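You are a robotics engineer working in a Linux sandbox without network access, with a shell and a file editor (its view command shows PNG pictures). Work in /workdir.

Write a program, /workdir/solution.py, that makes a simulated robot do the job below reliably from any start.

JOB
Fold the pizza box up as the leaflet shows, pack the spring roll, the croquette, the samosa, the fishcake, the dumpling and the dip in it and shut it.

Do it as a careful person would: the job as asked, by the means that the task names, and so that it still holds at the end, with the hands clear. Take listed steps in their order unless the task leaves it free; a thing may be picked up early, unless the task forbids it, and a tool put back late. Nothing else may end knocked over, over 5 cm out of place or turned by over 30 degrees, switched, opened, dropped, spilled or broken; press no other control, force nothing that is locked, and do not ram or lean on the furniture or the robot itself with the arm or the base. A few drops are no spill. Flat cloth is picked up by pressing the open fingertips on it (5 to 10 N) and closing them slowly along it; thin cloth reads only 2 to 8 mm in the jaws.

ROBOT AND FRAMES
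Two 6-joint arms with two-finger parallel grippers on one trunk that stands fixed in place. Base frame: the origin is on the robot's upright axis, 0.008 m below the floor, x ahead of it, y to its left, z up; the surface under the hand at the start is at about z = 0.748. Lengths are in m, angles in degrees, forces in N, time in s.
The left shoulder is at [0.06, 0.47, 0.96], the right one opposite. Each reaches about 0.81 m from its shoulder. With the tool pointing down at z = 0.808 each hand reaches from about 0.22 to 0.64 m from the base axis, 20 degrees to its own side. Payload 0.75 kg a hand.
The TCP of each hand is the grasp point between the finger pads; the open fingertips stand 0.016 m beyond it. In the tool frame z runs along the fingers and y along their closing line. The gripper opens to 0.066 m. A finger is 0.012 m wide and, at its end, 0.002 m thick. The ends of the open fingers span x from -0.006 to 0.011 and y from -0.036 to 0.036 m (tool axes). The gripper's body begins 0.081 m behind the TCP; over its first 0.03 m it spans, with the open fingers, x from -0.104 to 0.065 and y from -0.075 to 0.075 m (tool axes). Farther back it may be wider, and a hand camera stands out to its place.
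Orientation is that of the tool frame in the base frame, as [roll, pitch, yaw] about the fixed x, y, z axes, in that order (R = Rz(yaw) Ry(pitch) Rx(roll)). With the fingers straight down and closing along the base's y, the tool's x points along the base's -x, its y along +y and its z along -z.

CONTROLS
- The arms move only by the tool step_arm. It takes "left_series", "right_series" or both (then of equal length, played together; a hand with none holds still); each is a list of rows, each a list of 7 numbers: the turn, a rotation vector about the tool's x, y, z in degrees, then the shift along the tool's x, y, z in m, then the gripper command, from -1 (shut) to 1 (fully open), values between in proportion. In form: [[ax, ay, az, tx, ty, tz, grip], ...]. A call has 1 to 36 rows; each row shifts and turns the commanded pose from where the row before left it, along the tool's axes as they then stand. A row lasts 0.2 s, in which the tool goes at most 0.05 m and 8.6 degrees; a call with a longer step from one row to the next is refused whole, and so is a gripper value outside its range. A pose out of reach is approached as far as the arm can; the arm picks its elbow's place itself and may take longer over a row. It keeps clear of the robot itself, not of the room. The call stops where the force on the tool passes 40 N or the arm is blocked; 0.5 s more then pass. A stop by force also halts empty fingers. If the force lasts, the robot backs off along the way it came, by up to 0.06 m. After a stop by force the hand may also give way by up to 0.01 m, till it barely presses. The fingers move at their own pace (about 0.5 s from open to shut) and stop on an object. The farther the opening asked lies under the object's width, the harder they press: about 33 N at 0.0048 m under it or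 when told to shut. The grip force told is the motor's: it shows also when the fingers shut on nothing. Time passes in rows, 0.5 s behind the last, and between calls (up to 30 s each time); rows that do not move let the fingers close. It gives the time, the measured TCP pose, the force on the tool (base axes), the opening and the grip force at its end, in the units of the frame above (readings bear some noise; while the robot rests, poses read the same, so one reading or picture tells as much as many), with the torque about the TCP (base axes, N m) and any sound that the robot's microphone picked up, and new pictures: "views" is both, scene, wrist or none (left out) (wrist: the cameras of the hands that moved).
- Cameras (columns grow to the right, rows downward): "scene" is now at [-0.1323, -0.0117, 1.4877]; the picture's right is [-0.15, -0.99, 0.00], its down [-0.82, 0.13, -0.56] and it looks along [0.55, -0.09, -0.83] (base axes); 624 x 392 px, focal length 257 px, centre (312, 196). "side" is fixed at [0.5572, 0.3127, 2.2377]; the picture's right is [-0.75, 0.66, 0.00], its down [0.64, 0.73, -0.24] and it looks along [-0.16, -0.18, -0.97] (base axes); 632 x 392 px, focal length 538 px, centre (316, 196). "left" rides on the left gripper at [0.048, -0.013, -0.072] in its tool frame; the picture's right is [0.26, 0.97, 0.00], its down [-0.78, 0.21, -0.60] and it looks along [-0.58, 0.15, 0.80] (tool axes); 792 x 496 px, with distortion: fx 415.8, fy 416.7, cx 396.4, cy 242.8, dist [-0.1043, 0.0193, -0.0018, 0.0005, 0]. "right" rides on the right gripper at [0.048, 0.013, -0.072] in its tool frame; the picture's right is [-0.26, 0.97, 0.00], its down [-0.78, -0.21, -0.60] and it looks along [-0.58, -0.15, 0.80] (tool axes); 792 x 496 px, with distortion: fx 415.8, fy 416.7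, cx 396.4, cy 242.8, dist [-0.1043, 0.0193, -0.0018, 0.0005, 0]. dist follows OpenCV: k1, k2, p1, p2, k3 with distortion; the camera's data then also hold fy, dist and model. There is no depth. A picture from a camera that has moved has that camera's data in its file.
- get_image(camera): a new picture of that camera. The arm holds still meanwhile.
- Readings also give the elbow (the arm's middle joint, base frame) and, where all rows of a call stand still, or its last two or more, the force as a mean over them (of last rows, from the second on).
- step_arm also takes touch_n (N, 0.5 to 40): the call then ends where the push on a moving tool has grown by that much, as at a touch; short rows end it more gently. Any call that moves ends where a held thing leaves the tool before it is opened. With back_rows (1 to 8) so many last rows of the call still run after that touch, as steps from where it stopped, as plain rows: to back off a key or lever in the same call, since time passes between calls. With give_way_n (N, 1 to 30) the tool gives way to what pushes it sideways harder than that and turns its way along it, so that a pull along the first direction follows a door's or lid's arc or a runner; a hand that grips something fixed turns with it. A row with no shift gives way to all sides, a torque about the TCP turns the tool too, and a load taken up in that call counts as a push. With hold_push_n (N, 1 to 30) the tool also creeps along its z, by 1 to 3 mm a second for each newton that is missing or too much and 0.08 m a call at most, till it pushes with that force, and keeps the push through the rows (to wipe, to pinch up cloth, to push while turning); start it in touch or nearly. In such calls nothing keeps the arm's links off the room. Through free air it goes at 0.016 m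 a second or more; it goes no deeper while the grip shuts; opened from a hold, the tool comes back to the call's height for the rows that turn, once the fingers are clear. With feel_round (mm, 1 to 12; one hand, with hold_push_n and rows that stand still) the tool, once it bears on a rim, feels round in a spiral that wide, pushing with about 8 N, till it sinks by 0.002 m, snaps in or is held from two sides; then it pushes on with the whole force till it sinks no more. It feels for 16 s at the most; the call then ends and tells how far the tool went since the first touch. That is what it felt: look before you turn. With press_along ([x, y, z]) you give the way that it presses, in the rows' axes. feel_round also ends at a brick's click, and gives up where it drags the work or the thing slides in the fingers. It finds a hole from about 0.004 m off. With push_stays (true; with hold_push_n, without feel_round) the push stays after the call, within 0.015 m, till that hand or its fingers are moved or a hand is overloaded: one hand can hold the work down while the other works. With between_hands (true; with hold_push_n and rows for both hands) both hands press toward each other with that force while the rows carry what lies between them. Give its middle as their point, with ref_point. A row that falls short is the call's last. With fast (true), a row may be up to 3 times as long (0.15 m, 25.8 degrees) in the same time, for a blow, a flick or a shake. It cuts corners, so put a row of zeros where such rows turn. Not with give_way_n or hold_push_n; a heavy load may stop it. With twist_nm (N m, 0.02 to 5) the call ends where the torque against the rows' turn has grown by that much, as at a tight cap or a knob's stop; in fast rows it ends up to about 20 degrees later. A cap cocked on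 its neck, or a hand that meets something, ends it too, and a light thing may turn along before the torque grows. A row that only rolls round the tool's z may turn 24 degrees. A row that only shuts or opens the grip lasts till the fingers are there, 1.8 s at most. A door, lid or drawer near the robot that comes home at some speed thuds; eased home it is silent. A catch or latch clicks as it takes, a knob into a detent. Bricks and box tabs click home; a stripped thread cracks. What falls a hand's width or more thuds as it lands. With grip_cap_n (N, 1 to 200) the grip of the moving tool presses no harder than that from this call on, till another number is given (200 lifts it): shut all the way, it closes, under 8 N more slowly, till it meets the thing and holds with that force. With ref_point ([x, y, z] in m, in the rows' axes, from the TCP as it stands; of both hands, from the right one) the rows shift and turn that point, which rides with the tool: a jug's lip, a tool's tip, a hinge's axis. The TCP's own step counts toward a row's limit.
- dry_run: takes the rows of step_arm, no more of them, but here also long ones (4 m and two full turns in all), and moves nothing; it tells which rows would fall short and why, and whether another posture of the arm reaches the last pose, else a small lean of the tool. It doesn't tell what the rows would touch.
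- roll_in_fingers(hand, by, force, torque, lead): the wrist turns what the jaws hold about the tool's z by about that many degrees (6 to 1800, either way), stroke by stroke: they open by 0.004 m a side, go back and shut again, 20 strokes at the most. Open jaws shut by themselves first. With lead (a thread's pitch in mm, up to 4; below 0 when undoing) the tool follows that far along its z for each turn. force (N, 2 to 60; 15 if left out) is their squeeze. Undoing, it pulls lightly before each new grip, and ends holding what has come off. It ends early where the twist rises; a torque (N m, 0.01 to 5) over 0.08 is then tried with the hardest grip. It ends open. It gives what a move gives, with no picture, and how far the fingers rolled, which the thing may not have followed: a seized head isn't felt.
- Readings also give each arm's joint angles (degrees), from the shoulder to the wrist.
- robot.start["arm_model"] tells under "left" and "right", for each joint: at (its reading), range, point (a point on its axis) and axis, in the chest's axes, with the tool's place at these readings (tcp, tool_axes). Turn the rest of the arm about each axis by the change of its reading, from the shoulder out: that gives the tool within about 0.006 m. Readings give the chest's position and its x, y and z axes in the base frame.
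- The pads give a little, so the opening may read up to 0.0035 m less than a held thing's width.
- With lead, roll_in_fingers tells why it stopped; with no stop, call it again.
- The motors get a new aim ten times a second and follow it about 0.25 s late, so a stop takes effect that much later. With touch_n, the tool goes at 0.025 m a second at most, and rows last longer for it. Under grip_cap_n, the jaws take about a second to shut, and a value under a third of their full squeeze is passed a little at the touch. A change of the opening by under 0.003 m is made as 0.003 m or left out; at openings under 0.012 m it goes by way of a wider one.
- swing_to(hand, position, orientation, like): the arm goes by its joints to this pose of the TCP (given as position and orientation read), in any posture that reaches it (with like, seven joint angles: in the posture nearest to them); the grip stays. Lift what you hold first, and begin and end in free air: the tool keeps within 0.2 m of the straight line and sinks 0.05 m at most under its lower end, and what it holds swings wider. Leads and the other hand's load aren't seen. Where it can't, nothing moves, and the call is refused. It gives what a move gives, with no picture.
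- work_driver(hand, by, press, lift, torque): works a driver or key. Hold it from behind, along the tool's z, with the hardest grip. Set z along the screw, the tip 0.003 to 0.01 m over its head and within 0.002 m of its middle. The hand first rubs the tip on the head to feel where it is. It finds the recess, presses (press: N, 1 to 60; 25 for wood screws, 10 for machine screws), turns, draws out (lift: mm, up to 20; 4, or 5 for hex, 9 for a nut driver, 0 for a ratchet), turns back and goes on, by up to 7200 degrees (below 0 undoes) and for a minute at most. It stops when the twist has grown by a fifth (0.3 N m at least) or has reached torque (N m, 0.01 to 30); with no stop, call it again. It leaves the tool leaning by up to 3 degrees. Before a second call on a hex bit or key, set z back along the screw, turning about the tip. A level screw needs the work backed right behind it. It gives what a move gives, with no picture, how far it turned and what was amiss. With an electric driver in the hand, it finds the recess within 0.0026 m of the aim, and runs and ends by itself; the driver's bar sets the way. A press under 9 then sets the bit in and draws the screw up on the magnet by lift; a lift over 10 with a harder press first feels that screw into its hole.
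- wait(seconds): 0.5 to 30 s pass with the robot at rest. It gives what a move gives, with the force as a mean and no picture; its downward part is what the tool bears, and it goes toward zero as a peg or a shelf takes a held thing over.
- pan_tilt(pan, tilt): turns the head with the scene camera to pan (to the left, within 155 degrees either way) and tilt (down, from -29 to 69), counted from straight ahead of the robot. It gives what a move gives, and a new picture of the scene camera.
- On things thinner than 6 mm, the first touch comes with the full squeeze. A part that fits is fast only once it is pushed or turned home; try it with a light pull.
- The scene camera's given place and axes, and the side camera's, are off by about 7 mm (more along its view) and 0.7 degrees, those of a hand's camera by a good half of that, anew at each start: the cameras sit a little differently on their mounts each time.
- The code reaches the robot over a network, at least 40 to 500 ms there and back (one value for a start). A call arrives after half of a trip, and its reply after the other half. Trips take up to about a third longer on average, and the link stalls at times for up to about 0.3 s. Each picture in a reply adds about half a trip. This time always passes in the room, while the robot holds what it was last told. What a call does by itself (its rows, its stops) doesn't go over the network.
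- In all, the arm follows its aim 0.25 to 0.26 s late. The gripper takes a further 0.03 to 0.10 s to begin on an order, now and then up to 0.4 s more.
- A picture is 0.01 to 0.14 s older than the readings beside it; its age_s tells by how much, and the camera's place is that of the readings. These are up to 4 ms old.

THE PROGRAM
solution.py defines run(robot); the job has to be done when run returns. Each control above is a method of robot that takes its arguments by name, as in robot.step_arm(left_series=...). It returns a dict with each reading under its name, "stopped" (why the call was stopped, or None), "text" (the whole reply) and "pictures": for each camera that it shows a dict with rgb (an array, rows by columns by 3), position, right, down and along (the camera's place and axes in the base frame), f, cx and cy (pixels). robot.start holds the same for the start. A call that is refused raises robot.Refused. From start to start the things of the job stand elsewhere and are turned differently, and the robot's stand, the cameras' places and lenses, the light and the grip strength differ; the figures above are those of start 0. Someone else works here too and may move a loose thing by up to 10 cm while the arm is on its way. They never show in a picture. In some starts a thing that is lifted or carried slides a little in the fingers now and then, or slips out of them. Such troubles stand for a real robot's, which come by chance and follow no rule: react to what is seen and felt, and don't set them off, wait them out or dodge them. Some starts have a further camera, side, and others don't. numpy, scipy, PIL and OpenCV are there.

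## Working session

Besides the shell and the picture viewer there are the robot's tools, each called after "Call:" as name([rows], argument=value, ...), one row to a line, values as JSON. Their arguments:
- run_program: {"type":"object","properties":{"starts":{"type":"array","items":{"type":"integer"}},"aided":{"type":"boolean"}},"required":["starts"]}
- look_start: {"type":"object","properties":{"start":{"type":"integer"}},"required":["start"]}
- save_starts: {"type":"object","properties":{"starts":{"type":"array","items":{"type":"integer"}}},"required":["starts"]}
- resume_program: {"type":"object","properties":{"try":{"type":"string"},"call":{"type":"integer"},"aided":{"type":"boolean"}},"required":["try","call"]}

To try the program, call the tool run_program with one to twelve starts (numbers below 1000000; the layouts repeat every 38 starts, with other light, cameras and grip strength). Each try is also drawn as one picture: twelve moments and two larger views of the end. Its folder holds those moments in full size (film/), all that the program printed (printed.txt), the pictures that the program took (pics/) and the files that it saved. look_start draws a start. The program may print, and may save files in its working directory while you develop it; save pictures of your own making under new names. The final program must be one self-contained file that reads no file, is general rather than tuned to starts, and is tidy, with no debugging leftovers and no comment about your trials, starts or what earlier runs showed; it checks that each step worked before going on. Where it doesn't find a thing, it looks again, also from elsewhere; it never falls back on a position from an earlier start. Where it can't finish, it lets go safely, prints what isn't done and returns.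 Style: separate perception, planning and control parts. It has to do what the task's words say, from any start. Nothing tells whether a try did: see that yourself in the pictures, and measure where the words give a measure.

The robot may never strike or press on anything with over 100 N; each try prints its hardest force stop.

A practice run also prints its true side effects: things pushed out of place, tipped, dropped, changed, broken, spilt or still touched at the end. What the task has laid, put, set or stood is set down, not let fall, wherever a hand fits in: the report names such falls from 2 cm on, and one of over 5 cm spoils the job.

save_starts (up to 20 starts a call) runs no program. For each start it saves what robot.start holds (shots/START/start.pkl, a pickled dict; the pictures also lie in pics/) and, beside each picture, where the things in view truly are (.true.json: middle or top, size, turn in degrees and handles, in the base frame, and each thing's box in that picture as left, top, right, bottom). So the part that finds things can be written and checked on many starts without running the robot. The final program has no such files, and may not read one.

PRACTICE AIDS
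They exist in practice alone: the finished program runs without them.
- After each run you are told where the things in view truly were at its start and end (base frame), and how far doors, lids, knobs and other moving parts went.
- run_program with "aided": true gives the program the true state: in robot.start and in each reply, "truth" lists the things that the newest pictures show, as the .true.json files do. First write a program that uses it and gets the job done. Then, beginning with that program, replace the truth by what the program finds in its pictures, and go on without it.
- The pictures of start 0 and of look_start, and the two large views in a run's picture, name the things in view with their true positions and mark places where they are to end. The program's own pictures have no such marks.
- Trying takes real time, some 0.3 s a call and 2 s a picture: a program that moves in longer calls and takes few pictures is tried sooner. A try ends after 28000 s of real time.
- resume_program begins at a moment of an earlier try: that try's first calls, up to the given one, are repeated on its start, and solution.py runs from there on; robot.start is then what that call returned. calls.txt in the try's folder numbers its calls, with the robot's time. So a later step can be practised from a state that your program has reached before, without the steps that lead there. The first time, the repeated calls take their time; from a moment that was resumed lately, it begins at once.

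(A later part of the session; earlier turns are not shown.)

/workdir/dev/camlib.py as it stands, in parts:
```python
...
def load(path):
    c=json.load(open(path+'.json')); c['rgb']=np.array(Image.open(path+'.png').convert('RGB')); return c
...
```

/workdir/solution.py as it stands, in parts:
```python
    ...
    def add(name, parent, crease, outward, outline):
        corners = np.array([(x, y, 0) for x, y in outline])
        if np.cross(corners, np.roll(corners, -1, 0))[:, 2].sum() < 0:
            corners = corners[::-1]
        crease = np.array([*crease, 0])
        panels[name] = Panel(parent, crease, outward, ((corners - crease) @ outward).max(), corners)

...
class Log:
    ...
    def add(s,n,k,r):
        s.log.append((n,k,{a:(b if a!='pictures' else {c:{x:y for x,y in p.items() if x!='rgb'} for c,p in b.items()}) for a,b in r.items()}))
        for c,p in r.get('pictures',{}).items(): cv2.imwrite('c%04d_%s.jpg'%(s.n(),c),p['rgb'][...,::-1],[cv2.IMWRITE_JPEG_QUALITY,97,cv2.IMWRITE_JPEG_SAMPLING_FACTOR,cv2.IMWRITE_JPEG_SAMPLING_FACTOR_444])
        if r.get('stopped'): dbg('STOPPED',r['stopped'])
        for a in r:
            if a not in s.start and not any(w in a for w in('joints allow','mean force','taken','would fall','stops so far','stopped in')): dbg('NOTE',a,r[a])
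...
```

```bash
cd /workdir && for f in 24 30 32 33 34 36; do echo "#### e$f"; cat old/e$f.py; done
```

```text
#### e24
def main(robot,w):
    a=L=w.arms['left']; R=w.arms['right']; B=w.look('left').frame; P=lambda h:B@tool((0.07,-0.1067+0.0033,h),-Z,0)
    goto(L,P(0.07),gap=0.03); L.move(P(0.006)); L.settle(); L.stay(8,gap=0,grip_cap_n=200)
    Q=lambda h:B@pose((-0.065,-0.1067+0.005,h),turn(X,40)@axes(-Z,-X)); goto(R,Q(0.065),gap=0); R.settle(); R.move(Q(0.054))
    for f,c in ((5,6),(10,6),(15,6),(20,6),(20,0),(25,0)): L.stay(5,grip_cap_n=c or 5,gap=0 if c else 0.02); R.stay(3,push=-f*Z,at=(0,0,0)); w.look('right'); brief(R,B,f,c)
    R.stay(2,push=0); R.move(Q(0.07)@pose(-Z*0.1)); L.stay(3,gap=0.03); L.move(P(0.08)); goto(R,tool((0.3,-0.3,1.0),-Z,0))
    carry(w,L,'near side',0.0,0.39,0.12,8); checkpoint('seat',w)
    for n,al in(('far wing',0.0),('near wing',0.0),('lid flap',0.0)):
        ratchet(w,L,n,al,35); overfold(w,L,n,al,140,5); checkpoint(n.replace(' ',''),w)
#### e30
def twist(w,a,name,r,h,top,hold,end,pitches=(0,),high=0.12):
    box=w.look(a.side); up=np.sign(box.crease_frame(name,0)[2,1]); t0=box.angles[name]
    G=lambda th,o=0,R=None:box.crease_frame(name,th)@pose((r,up*h,0),R0 if R is None else R)@pose(-Z*o)
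    c=[(min(margin(a,[G(t,0,R) for t in np.linspace(t0,top,12)]+[G(t0,0.04,R)]),8)-i/10,R,p) for i,p in enumerate(pitches) for z in[turn(Z,-up*p)@(-up*Y)] for R in(axes(z,X),axes(z,-X))]; m,R0,p=max(c,key=lambda v:v[0]); dbg(name,m,p)
    goto(a,G(t0,0.04),h=high,gap=0.04); a.move(G(t0)); a.settle(); a.stay(6,gap=0,grip_cap_n=25); brief(a,box.frame,'grip')
    a.move(*[G(t) for t in np.linspace(t0,top,22)],degrees=8); LOG.wait(seconds=hold); w.look('left'); brief(a,box.frame,'top',tr()[:34])
    a.move(*[G(t) for t in np.linspace(top,end,9)],degrees=8); a.stay(3,gap=0.03); a.move(G(end,0.045)); w.look('left'); dbg({k:v for k,v in w.box.angles.items() if k in(name,'lid','back wall','lid flap')})
def main(robot,w):
    a=L=w.arms['left']; R=w.arms['right']; R.stay(2,push=0); R.move(R.aim@pose(-Z*0.05)); hold_side(w,y=-0.05,f=15)
    for n in('near back ear','far back ear'): twist(w,L,n,0.04,0.005,160,20,93)
    checkpoint('ears',w)
    box=w.look('left'); B=box.frame.copy(); R0=axes(-X,Y); R0=R0@turn(Z,spin(a,box.crease_frame('lid flap',90)@pose(rotation=R0)))
    def G(t,f,r=0.025): return Box(B).folded({'back wall':t}).crease_frame('lid flap',f)@pose((r,0,0),R0)
    goto(a,G(0,55,0.07),gap=0.03); a.move(G(0,55)); a.settle(); a.stay(4,gap=0,grip_cap_n=25); brief(a,B,'grip')
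    fl=lambda t:np.interp(t,[0,20,75,90],[55,55,0,0])
    for t0,t1 in((0,15),(15,30),(30,55),(55,88)):
        a.move(*[G(t,fl(t)) for t in np.linspace(t0,t1,8)],push=B[:3,:3]@turn(X,t1)@Y*4,at=(0,0,0)); w.look('left'); brief(a,B,t1,tr()[:36],w.box.angles['back wall'])
    a.move(*[G(t,0) for t in np.linspace(88,50,10)],push=0); a.stay(3,gap=0.06); a.move(G(50,0,0.09)); w.look('left'); brief(a,B,tr()[:36],w.box.angles); checkpoint('up',w)
    for n in('far wing','near wing'): twist(w,L,n,0.031,0.053,155,30,93,(20,10,0,-10,30),0.33)
    checkpoint('wings',w)
#### e32
def lidstate(w):
    b=w.look('left'); dbg({k:float(v) for k,v in b.angles.items() if k in('near wing','far wing','lid','back wall','lid flap')},[k for k in LOG.truth() if 'lid' in k or 'back wall' in k]); return b
def main(robot,w):
    a=L=w.arms['left']; R=w.arms['right']
    box=w.look('left'); B=box.frame.copy(); R0=axes(-X,Y); R0=R0@turn(Z,spin(a,box.crease_frame('lid flap',90)@pose(rotation=R0)))
    def G(t,f,r=0.025): return Box(B).folded({'back wall':t}).crease_frame('lid flap',f)@pose((r,0,0),R0)
    goto(a,G(0,55,0.07),gap=0.03); a.move(G(0,55)); a.settle(); a.stay(4,gap=0,grip_cap_n=25); brief(a,B,'grip')
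    fl=lambda t:np.interp(t,[0,20,75,90],[55,55,0,0])
    for t0,t1 in((0,15),(15,40),(40,86)):
        a.move(*[G(t,fl(t)) for t in np.linspace(t0,t1,8)],push=B[:3,:3]@turn(X,t1)@Y*3*(t1<50),at=(0,0,0))
    Rt=G(90,0)[:3,:3]; a.stay(2,gap=0.012); a.move(G(86,4,-0.025))
    P=lambda l,s:pose(apply(Box(B).folded({'back wall':88}).crease_frame('lid',l),(s,0,-0.002))-B[:3,1]*0.033,Rt)
    a.move(P(0,0.177),gap=0.066,shift=0.01); a.move(*[P(l,np.interp(l,[0,60],[0.177,0.19])) for l in np.linspace(0,75,16)]); LOG.wait(seconds=30); lidstate(w); brief(a,B)
    a.move(*[P(l,0.19) for l in np.linspace(75,10,12)]); a.move(P(0,0.19)@pose(-Z*0.09)); lidstate(w); checkpoint('up',w)
    for n in('far wing','near wing'): twist(w,L,n,0.034,0.055,160,30,93,(15,10,5,0,-10),0.33); lidstate(w)
    checkpoint('wings',w)
#### e33
def main(robot,w):
    a=L=w.arms['left']; R=w.arms['right']; lidstate(w)
    for n in('far wing','near wing'): twist(w,L,n,0.034,0.055,160,30,93,(15,10,5,0,-10),0.30); lidstate(w)
    checkpoint('wings',w)
    box=w.look('left'); box=Box(box.frame.copy(),box.angles); b0,l0,f0=[box.angles[k] for k in('back wall','lid','lid flap')]; R0=axes(-X,Y); R0=R0@turn(Z,spin(a,box.crease_frame('lid flap',f0)@pose(rotation=R0)))
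    def G(s,f,r=0.025): return box.folded({'back wall':b0+(3-b0)*s,'lid':l0+(25-l0)*s}).crease_frame('lid flap',f)@pose((r,0,0),R0)@pose(X*0.02)
    goto(a,G(0,f0,0.06),h=0.3,gap=0.04); a.move(G(0,f0)); a.settle(); a.stay(6,gap=0,grip_cap_n=25); brief(a,box.frame,'grip')
    a.move(*[G(s,f0+(90-f0)*s) for s in np.linspace(0,1,10)],*[G(1,f) for f in np.linspace(90,142,10)]); LOG.wait(seconds=30); lidstate(w); brief(a,box.frame,'top')
    a.move(*[G(1,f) for f in np.linspace(142,90,8)],*[G(s,88) for s in np.linspace(1,0.4,6)]); a.stay(3,gap=0.05); a.move(G(0.4,88,0.09)); lidstate(w); checkpoint('flap',w)
#### e34
def main(robot,w):
    a=L=w.arms['left']; R=w.arms['right']; R.stay(2,push=0); R.stay(3,gap=0.03); R.move(R.aim@pose(-Z*0.08))
    box=lidstate(w); B=box.frame.copy()
    Q=lambda y,h:B@pose((0,y,h),turn(X,50)@axes(-Z,-X)); R.move(Q(-0.125,0.09),gap=0); R.move(Q(-0.122,0.042)); R.settle(); R.move(Q(-0.113,0.042)); B=w.look('right').frame.copy(); brief(R,B)
    def P(y,z,lean=60): return B@pose((0,y,z),turn(X,-lean)@axes(-Z,-X))
    def on(al,be,s,lean): return P(*apply(Box(np.eye(4)).folded({'back wall':al}).crease_frame('lid',be),(s,0,-0.003))[1:],lean)
    c=apply(inverse(B)@box.crease_frame('lid',box.angles['lid']),(0.202,0,0))
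    b0,l0=box.angles['back wall'],box.angles['lid']; goto(a,P(c[1]+0.03,c[2]-0.05),h=0.3,gap=0); a.move(on(b0,l0-8,0.16,60)); a.move(*[on(b0+(42-b0)*s,l0+(62-l0)*s,0.16,60) for s in np.linspace(0,1,12)]); lidstate(w)
    a.move(P(0.29,0.16),P(0.29,0.03,48),P(0.24,0.017,48)); a.settle(); lidstate(w)
    for y,z in((0.17,0.013),(0.15,0.014),(0.136,0.023),(0.122,0.032),(0.11,0.036)): a.move(P(y,z,48),shift=0.006)
    R.stay(2,push=B[:3,1]*3,at=(0,0,0)); a.stay(3,push=-B[:3,1]*5,at=(0,0,0)); LOG.wait(seconds=20); B=lidstate(w).frame.copy(); brief(a,B,'push',tr()[:36])
    if w.box.angles['back wall']<75: return
    a.move(P(0.16,0.035,50),push=0,shift=0.006); lidstate(w)
    U=lambda al,be,l,g:on(al,be,0.013,l)@pose(Y*g/2)
    a.move(U(40,30,62,0.03)@pose(-Z*0.01),gap=0.03)
    for al in(45,55,65,75,85): a.move(U(al,45,66,0.03),shift=0.004)
    O=lambda l,g:P(0.11,0.036,l)@pose(-Y*g/2)
    a.move(*[O(66,0.03)]*3,push=-B[:3,1]*4,at=(0,0.015,0)); lidstate(w)
    if w.box.angles['back wall']<75: return
    for g in np.linspace(0.03,0.066,4)[1:]: a.move(O(66,g),gap=g,at=(0,g/2,0))
    lidstate(w); a.move(O(36,0.066),degrees=2); lidstate(w); brief(a,B,'rolled',tr()[:36])
    a.move(O(33,0.066),degrees=1,push=0); R.stay(2,push=0); lidstate(w); checkpoint('ajar',w)
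    R.move(Q(-0.12,0.045),Q(-0.12,0.086)); R.settle(); lidstate(w); R.move(Q(-0.086,0.086),shift=0.004); w.look('right'); brief(R,B,'tuck',tr()[:36])
    for l,y,z in((30,-0.087,0.076),(27,-0.088,0.067),(24,-0.089,0.059)):
        a.move(O(l,0.066),degrees=1); R.move(Q(y,z),shift=0.004); w.look('right'); lidstate(w)
    a.move(O(22,0.066),degrees=1); lidstate(w); R.move(Q(-0.115,0.07),Q(-0.11,0.1),Q(-0.075,0.1)); w.look('right'); lidstate(w)
    for i,hold in enumerate((1,30,30)):
        R.move(Q(-0.08,0.056),shift=0.005); R.stay(3,push=-6*Z,at=(0,0,0)); LOG.wait(seconds=hold); lidstate(w); brief(R,B)
        if i==0: a.move(O(22,0.066)@pose(-Z*0.1))
        R.stay(2,push=0); R.move(Q(-0.1,0.12),shift=0.005); w.look('right'); lidstate(w)
    LOG.wait(seconds=30); lidstate(w); checkpoint('shut',w)
#### e36
def main(robot,w):
    L,R=w.arms['left'],w.arms['right']; R.stay(2,push=0); R.move(pose((-0.01,-0.12,0))@R.aim,shift=0.008); R.stay(3,gap=0.03); R.move(R.aim@pose(-Z*0.09)); B=w.look('right').frame.copy(); dbg(tr())
    def O(az,t,r): return turn(Z,az)@turn(Y,-t)@turn(X,r)@axes(-Z,-X)
    def pos(n):
        for c in('right','scene','side'):
            robot.get_image(camera=c); t=LOG.truth().get(n)
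            if t: return t
    for n,xy,t,r,az2 in(('spring roll',(-0.035,0.056),0,20,0),('croquette',(0.048,0.056),0,0,0),('samosa',(-0.04,0.008),20,0,90),('fishcake',(0.04,0.008),25,0,90),('dumpling',(0.04,-0.047),0,0,90),('dip',(-0.04,-0.047),20,0,90)):
        f=pos(n); half=f['size'][1]/2; g=min(0.066,2*half+0.02)
        p=np.array([*f['centre'][:2],f['foot_top_z'][0]+0.011]); deep=0.006 if not r else 0.003
        az=[f['yaw']+k*180 for k in(0,1)] if n in('spring roll','croquette') else [f['yaw']+90+k*60 for k in range(6)] if n=='samosa' else [30]
        az=min(az,key=lambda a:abs((a-30+(90 if r else 0)+180)%360-180)); G=pose(p,O(az,t,r))@pose(Z*deep); goto(R,pose(Z*0.08)@G,gap=0.066); R.settle(); pos(n); R.move(G,shift=0.01,gap=g); R.settle(); pos(n)
        R.stay(8,gap=0,grip_cap_n=4); dbg(n,az,'gap',R.reading('finger_gap'),R.reading('finger_force'),pos(n))
        R.move(pose(Z*0.065)@G,loaded=True,shift=0.01); q=apply(B,(*xy,0.0015+0.012)); D=pose(q,O(az2,t,r))@pose(Z*deep)
        if joints_for('right',pose(Z*0.07)@D) is None: D=pose(q,O(az2,t,20))@pose(Z*deep)
        R.move(pose(Z*0.07)@D,loaded=True); R.settle(); dbg(R.reading('finger_gap'),R.reading('finger_force'),pos(n)); R.move(D,shift=0.008,loaded=True); R.settle(); dbg(pos(n)); R.stay(4,gap=float(R.reading('finger_gap'))+0.012); R.move(pose(Z*0.07)@D); dbg('left at',q,pos(n),tr()[:40])
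    checkpoint('packed',w)
```

```bash
cd /workdir && ls runs | tail -3; ls runs/056* | head -30; ls runs/056*/film | head -20; cat mont.py calls.py
```

```text
054_start8
055_start8
056_start8
c0000_left.jpg
c0823_scene.jpg
c0824_right.jpg
c0825_right.jpg
c0831_right.jpg
c0835_right.jpg
c0837_right.jpg
c0844_right.jpg
c0850_right.jpg
c0853_right.jpg
c0854_right.jpg
c0862_right.jpg
c0868_right.jpg
c0870_right.jpg
c0877_right.jpg
c0883_right.jpg
c0886_right.jpg
c0887_right.jpg
c0895_right.jpg
c0901_right.jpg
c0903_right.jpg
c0910_right.jpg
c0915_right.jpg
c0918_right.jpg
c0919_right.jpg
c0927_right.jpg
c0932_right.jpg
c0934_right.jpg
c0941_right.jpg
c0947_right.jpg
00_1217s.png
01_1217s.png
02_1225s.png
03_1225s.png
04_1292s.png
05_1292s.png
06_1361s.png
07_1361s.png
08_1433s.png
09_1433s.png
10_1445s.png
11_1445s.png
import sys
from PIL import Image, ImageDraw
def mont(files,out,cols=3,scale=1.0,labels=None):
    ims=[Image.open(f).convert('RGB') if isinstance(f,str) else f for f in files]
    w=int(max(i.width for i in ims)*scale); h=int(max(i.height for i in ims)*scale)
    rows=(len(ims)+cols-1)//cols
    W=Image.new('RGB',(w*cols,h*rows)); d=ImageDraw.Draw(W)
    for i,im in enumerate(ims):
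        if scale!=1: im=im.resize((int(im.width*scale),int(im.height*scale)),Image.LANCZOS)
        W.paste(im,((i%cols)*w,(i//cols)*h))
        l=labels[i] if labels else (files[i] if isinstance(files[i],str) else str(i))
        d.text(((i%cols)*w+3,(i//cols)*h+3),l[-40:],fill=(255,255,0))
    W.save(out)
if __name__=='__main__':
    mont(sys.argv[4:],sys.argv[1],int(sys.argv[2]),float(sys.argv[3]))
import pickle,sys,glob,numpy as np
np.set_printoptions(precision=1,suppress=True,linewidth=200)
d=sys.argv[1] if len(sys.argv)>1 and sys.argv[1]!='-' else sorted(glob.glob('runs/*'))[-1]
L=pickle.load(open(d+'/log.pkl','rb')); a=int(sys.argv[2]) if len(sys.argv)>2 else -12; b=int(sys.argv[3]) if len(sys.argv)>3 else None
for i,(n,k,r) in list(enumerate(L))[a:b]:
    if n!='step_arm': print(i,n,k); continue
    for h in('left','right'):
        if h+'_series' in k:
            R=np.array(k[h+'_series']); print(i,h[0],len(R),'p',(np.array(r[h+'_position'])*1e3).round().astype(int),'o',np.array(r[h+'_orientation']).round().astype(int),'F',np.array(r[h+'_wrist_force']).round().astype(int),'g%.1f/%.1f f%.1f'%(r[h+'_finger_gap']*1e3,(R[-1,6]+1)*33,r[h+'_finger_force']),'q',np.delete(np.array(r[h+'_joint angles']),2).round().astype(int),(r['stopped'] or '')[:60])
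```

View /workdir/start0/pics/000_scene.png

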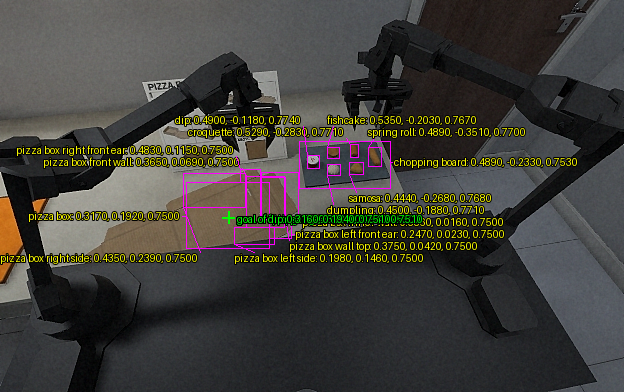

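```bash
cd /workdir && grep -n "JOINT_RANGE\|JOINT_SIGN" old/src/a_geom.py; python3 - <<'E'
import pickle
L=pickle.load(open('runs/056_start8/log.pkl','rb'))
seen=set()
for n,k,r in L:
    key=(n,tuple(r))
    if n not in seen: seen.add(n); print(n,list(r))
import glob,collections
C=collections.Counter()
for f in glob.glob('runs/*/log.pkl'):
    try: L=pickle.load(open(f,'rb'))
    except: continue
    for n,k,r in L:
        if r.get('stopped'): C['S:'+''.join(c for c in r['stopped'][:150] if not c.isdigit())]+=1
        if r.get('heard'): C['H:'+''.join(c for c in str(r['heard'])[:100] if not c.isdigit())]+=1
        for a in r:
            if 'reach' in a: C['R:'+''.join(c for c in (a+str(r[a]))[:120] if not c.isdigit())]+=1
for k,v in C.most_common(14): print(v,k)
E
```

```text
85:JOINT_SIGN = {"left": np.array([-1, 1, 1, -1, 1, -1]), "right": np.ones(6)}
86:JOINT_RANGE = np.array([[-175, 175], [-104, 70], [2, 178], [-175, 175], [-105, 126], [-175, 175]])
start ['stopped', 'text', 'clock', 'left_position', 'left_orientation', 'left_wrist_force', 'left_moment', 'left_finger_gap', 'left_finger_force', 'left_joint angles', 'left_elbow', 'right_position', 'right_orientation', 'right_wrist_force', 'right_moment', 'right_finger_gap', 'right_finger_force', 'right_joint angles', 'right_elbow', 'chest position', 'chest axes', 'taken', 'truth', 'pictures', 'arm_model']
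step_arm ['stopped', 'text', 'clock', 'left_position', 'left_orientation', 'left_wrist_force', 'left_moment', 'left_finger_gap', 'left_finger_force', 'left_joint angles', 'left_elbow', 'right_position', 'right_orientation', 'right_wrist_force', 'right_moment', 'right_finger_gap', 'right_finger_force', 'right_joint angles', 'right_elbow', "right joints allow a turn about the tool's z of", 'chest position', 'chest axes', 'truth', 'pictures']
get_image ['stopped', 'text', 'taken', 'truth', 'pictures']
17 R:left hand out of reach, approached as far as the arm canrow  (row : the arm would meet the robot's body; short by .
10 S:stopped in row  (left hand): the force on the tool passed its limit at  N (the readings are from after the stop); the commanded pose is now the mea
3 R:left hand out of reach, approached as far as the arm canrow  (row : the arm can't take that pose from this posture; sh
2 S:stopped in row  (left hand): the arm was blocked; the commanded pose is now the measured one
2 S:stopped in row  (left hand): the held thing left the tool; the commanded pose is now the measured one
1 S:stopped in row  (left hand): the force on the tool passed its limit at  N (the readings are from after the stop); the commanded pose is now the me
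1 R:right hand out of reach, approached as far as the arm canrow  (row : joint  at its end ( is at the shoulder); short 
1 H:click, click
1 S:stopped in row  (left hand): the arm was blocked (hand on something outside); the commanded pose is now the measured one
1 S:stopped in row  (right hand): the force on the tool changed by as much as was asked; the commanded pose now lies on the row's line, as far along as t
```

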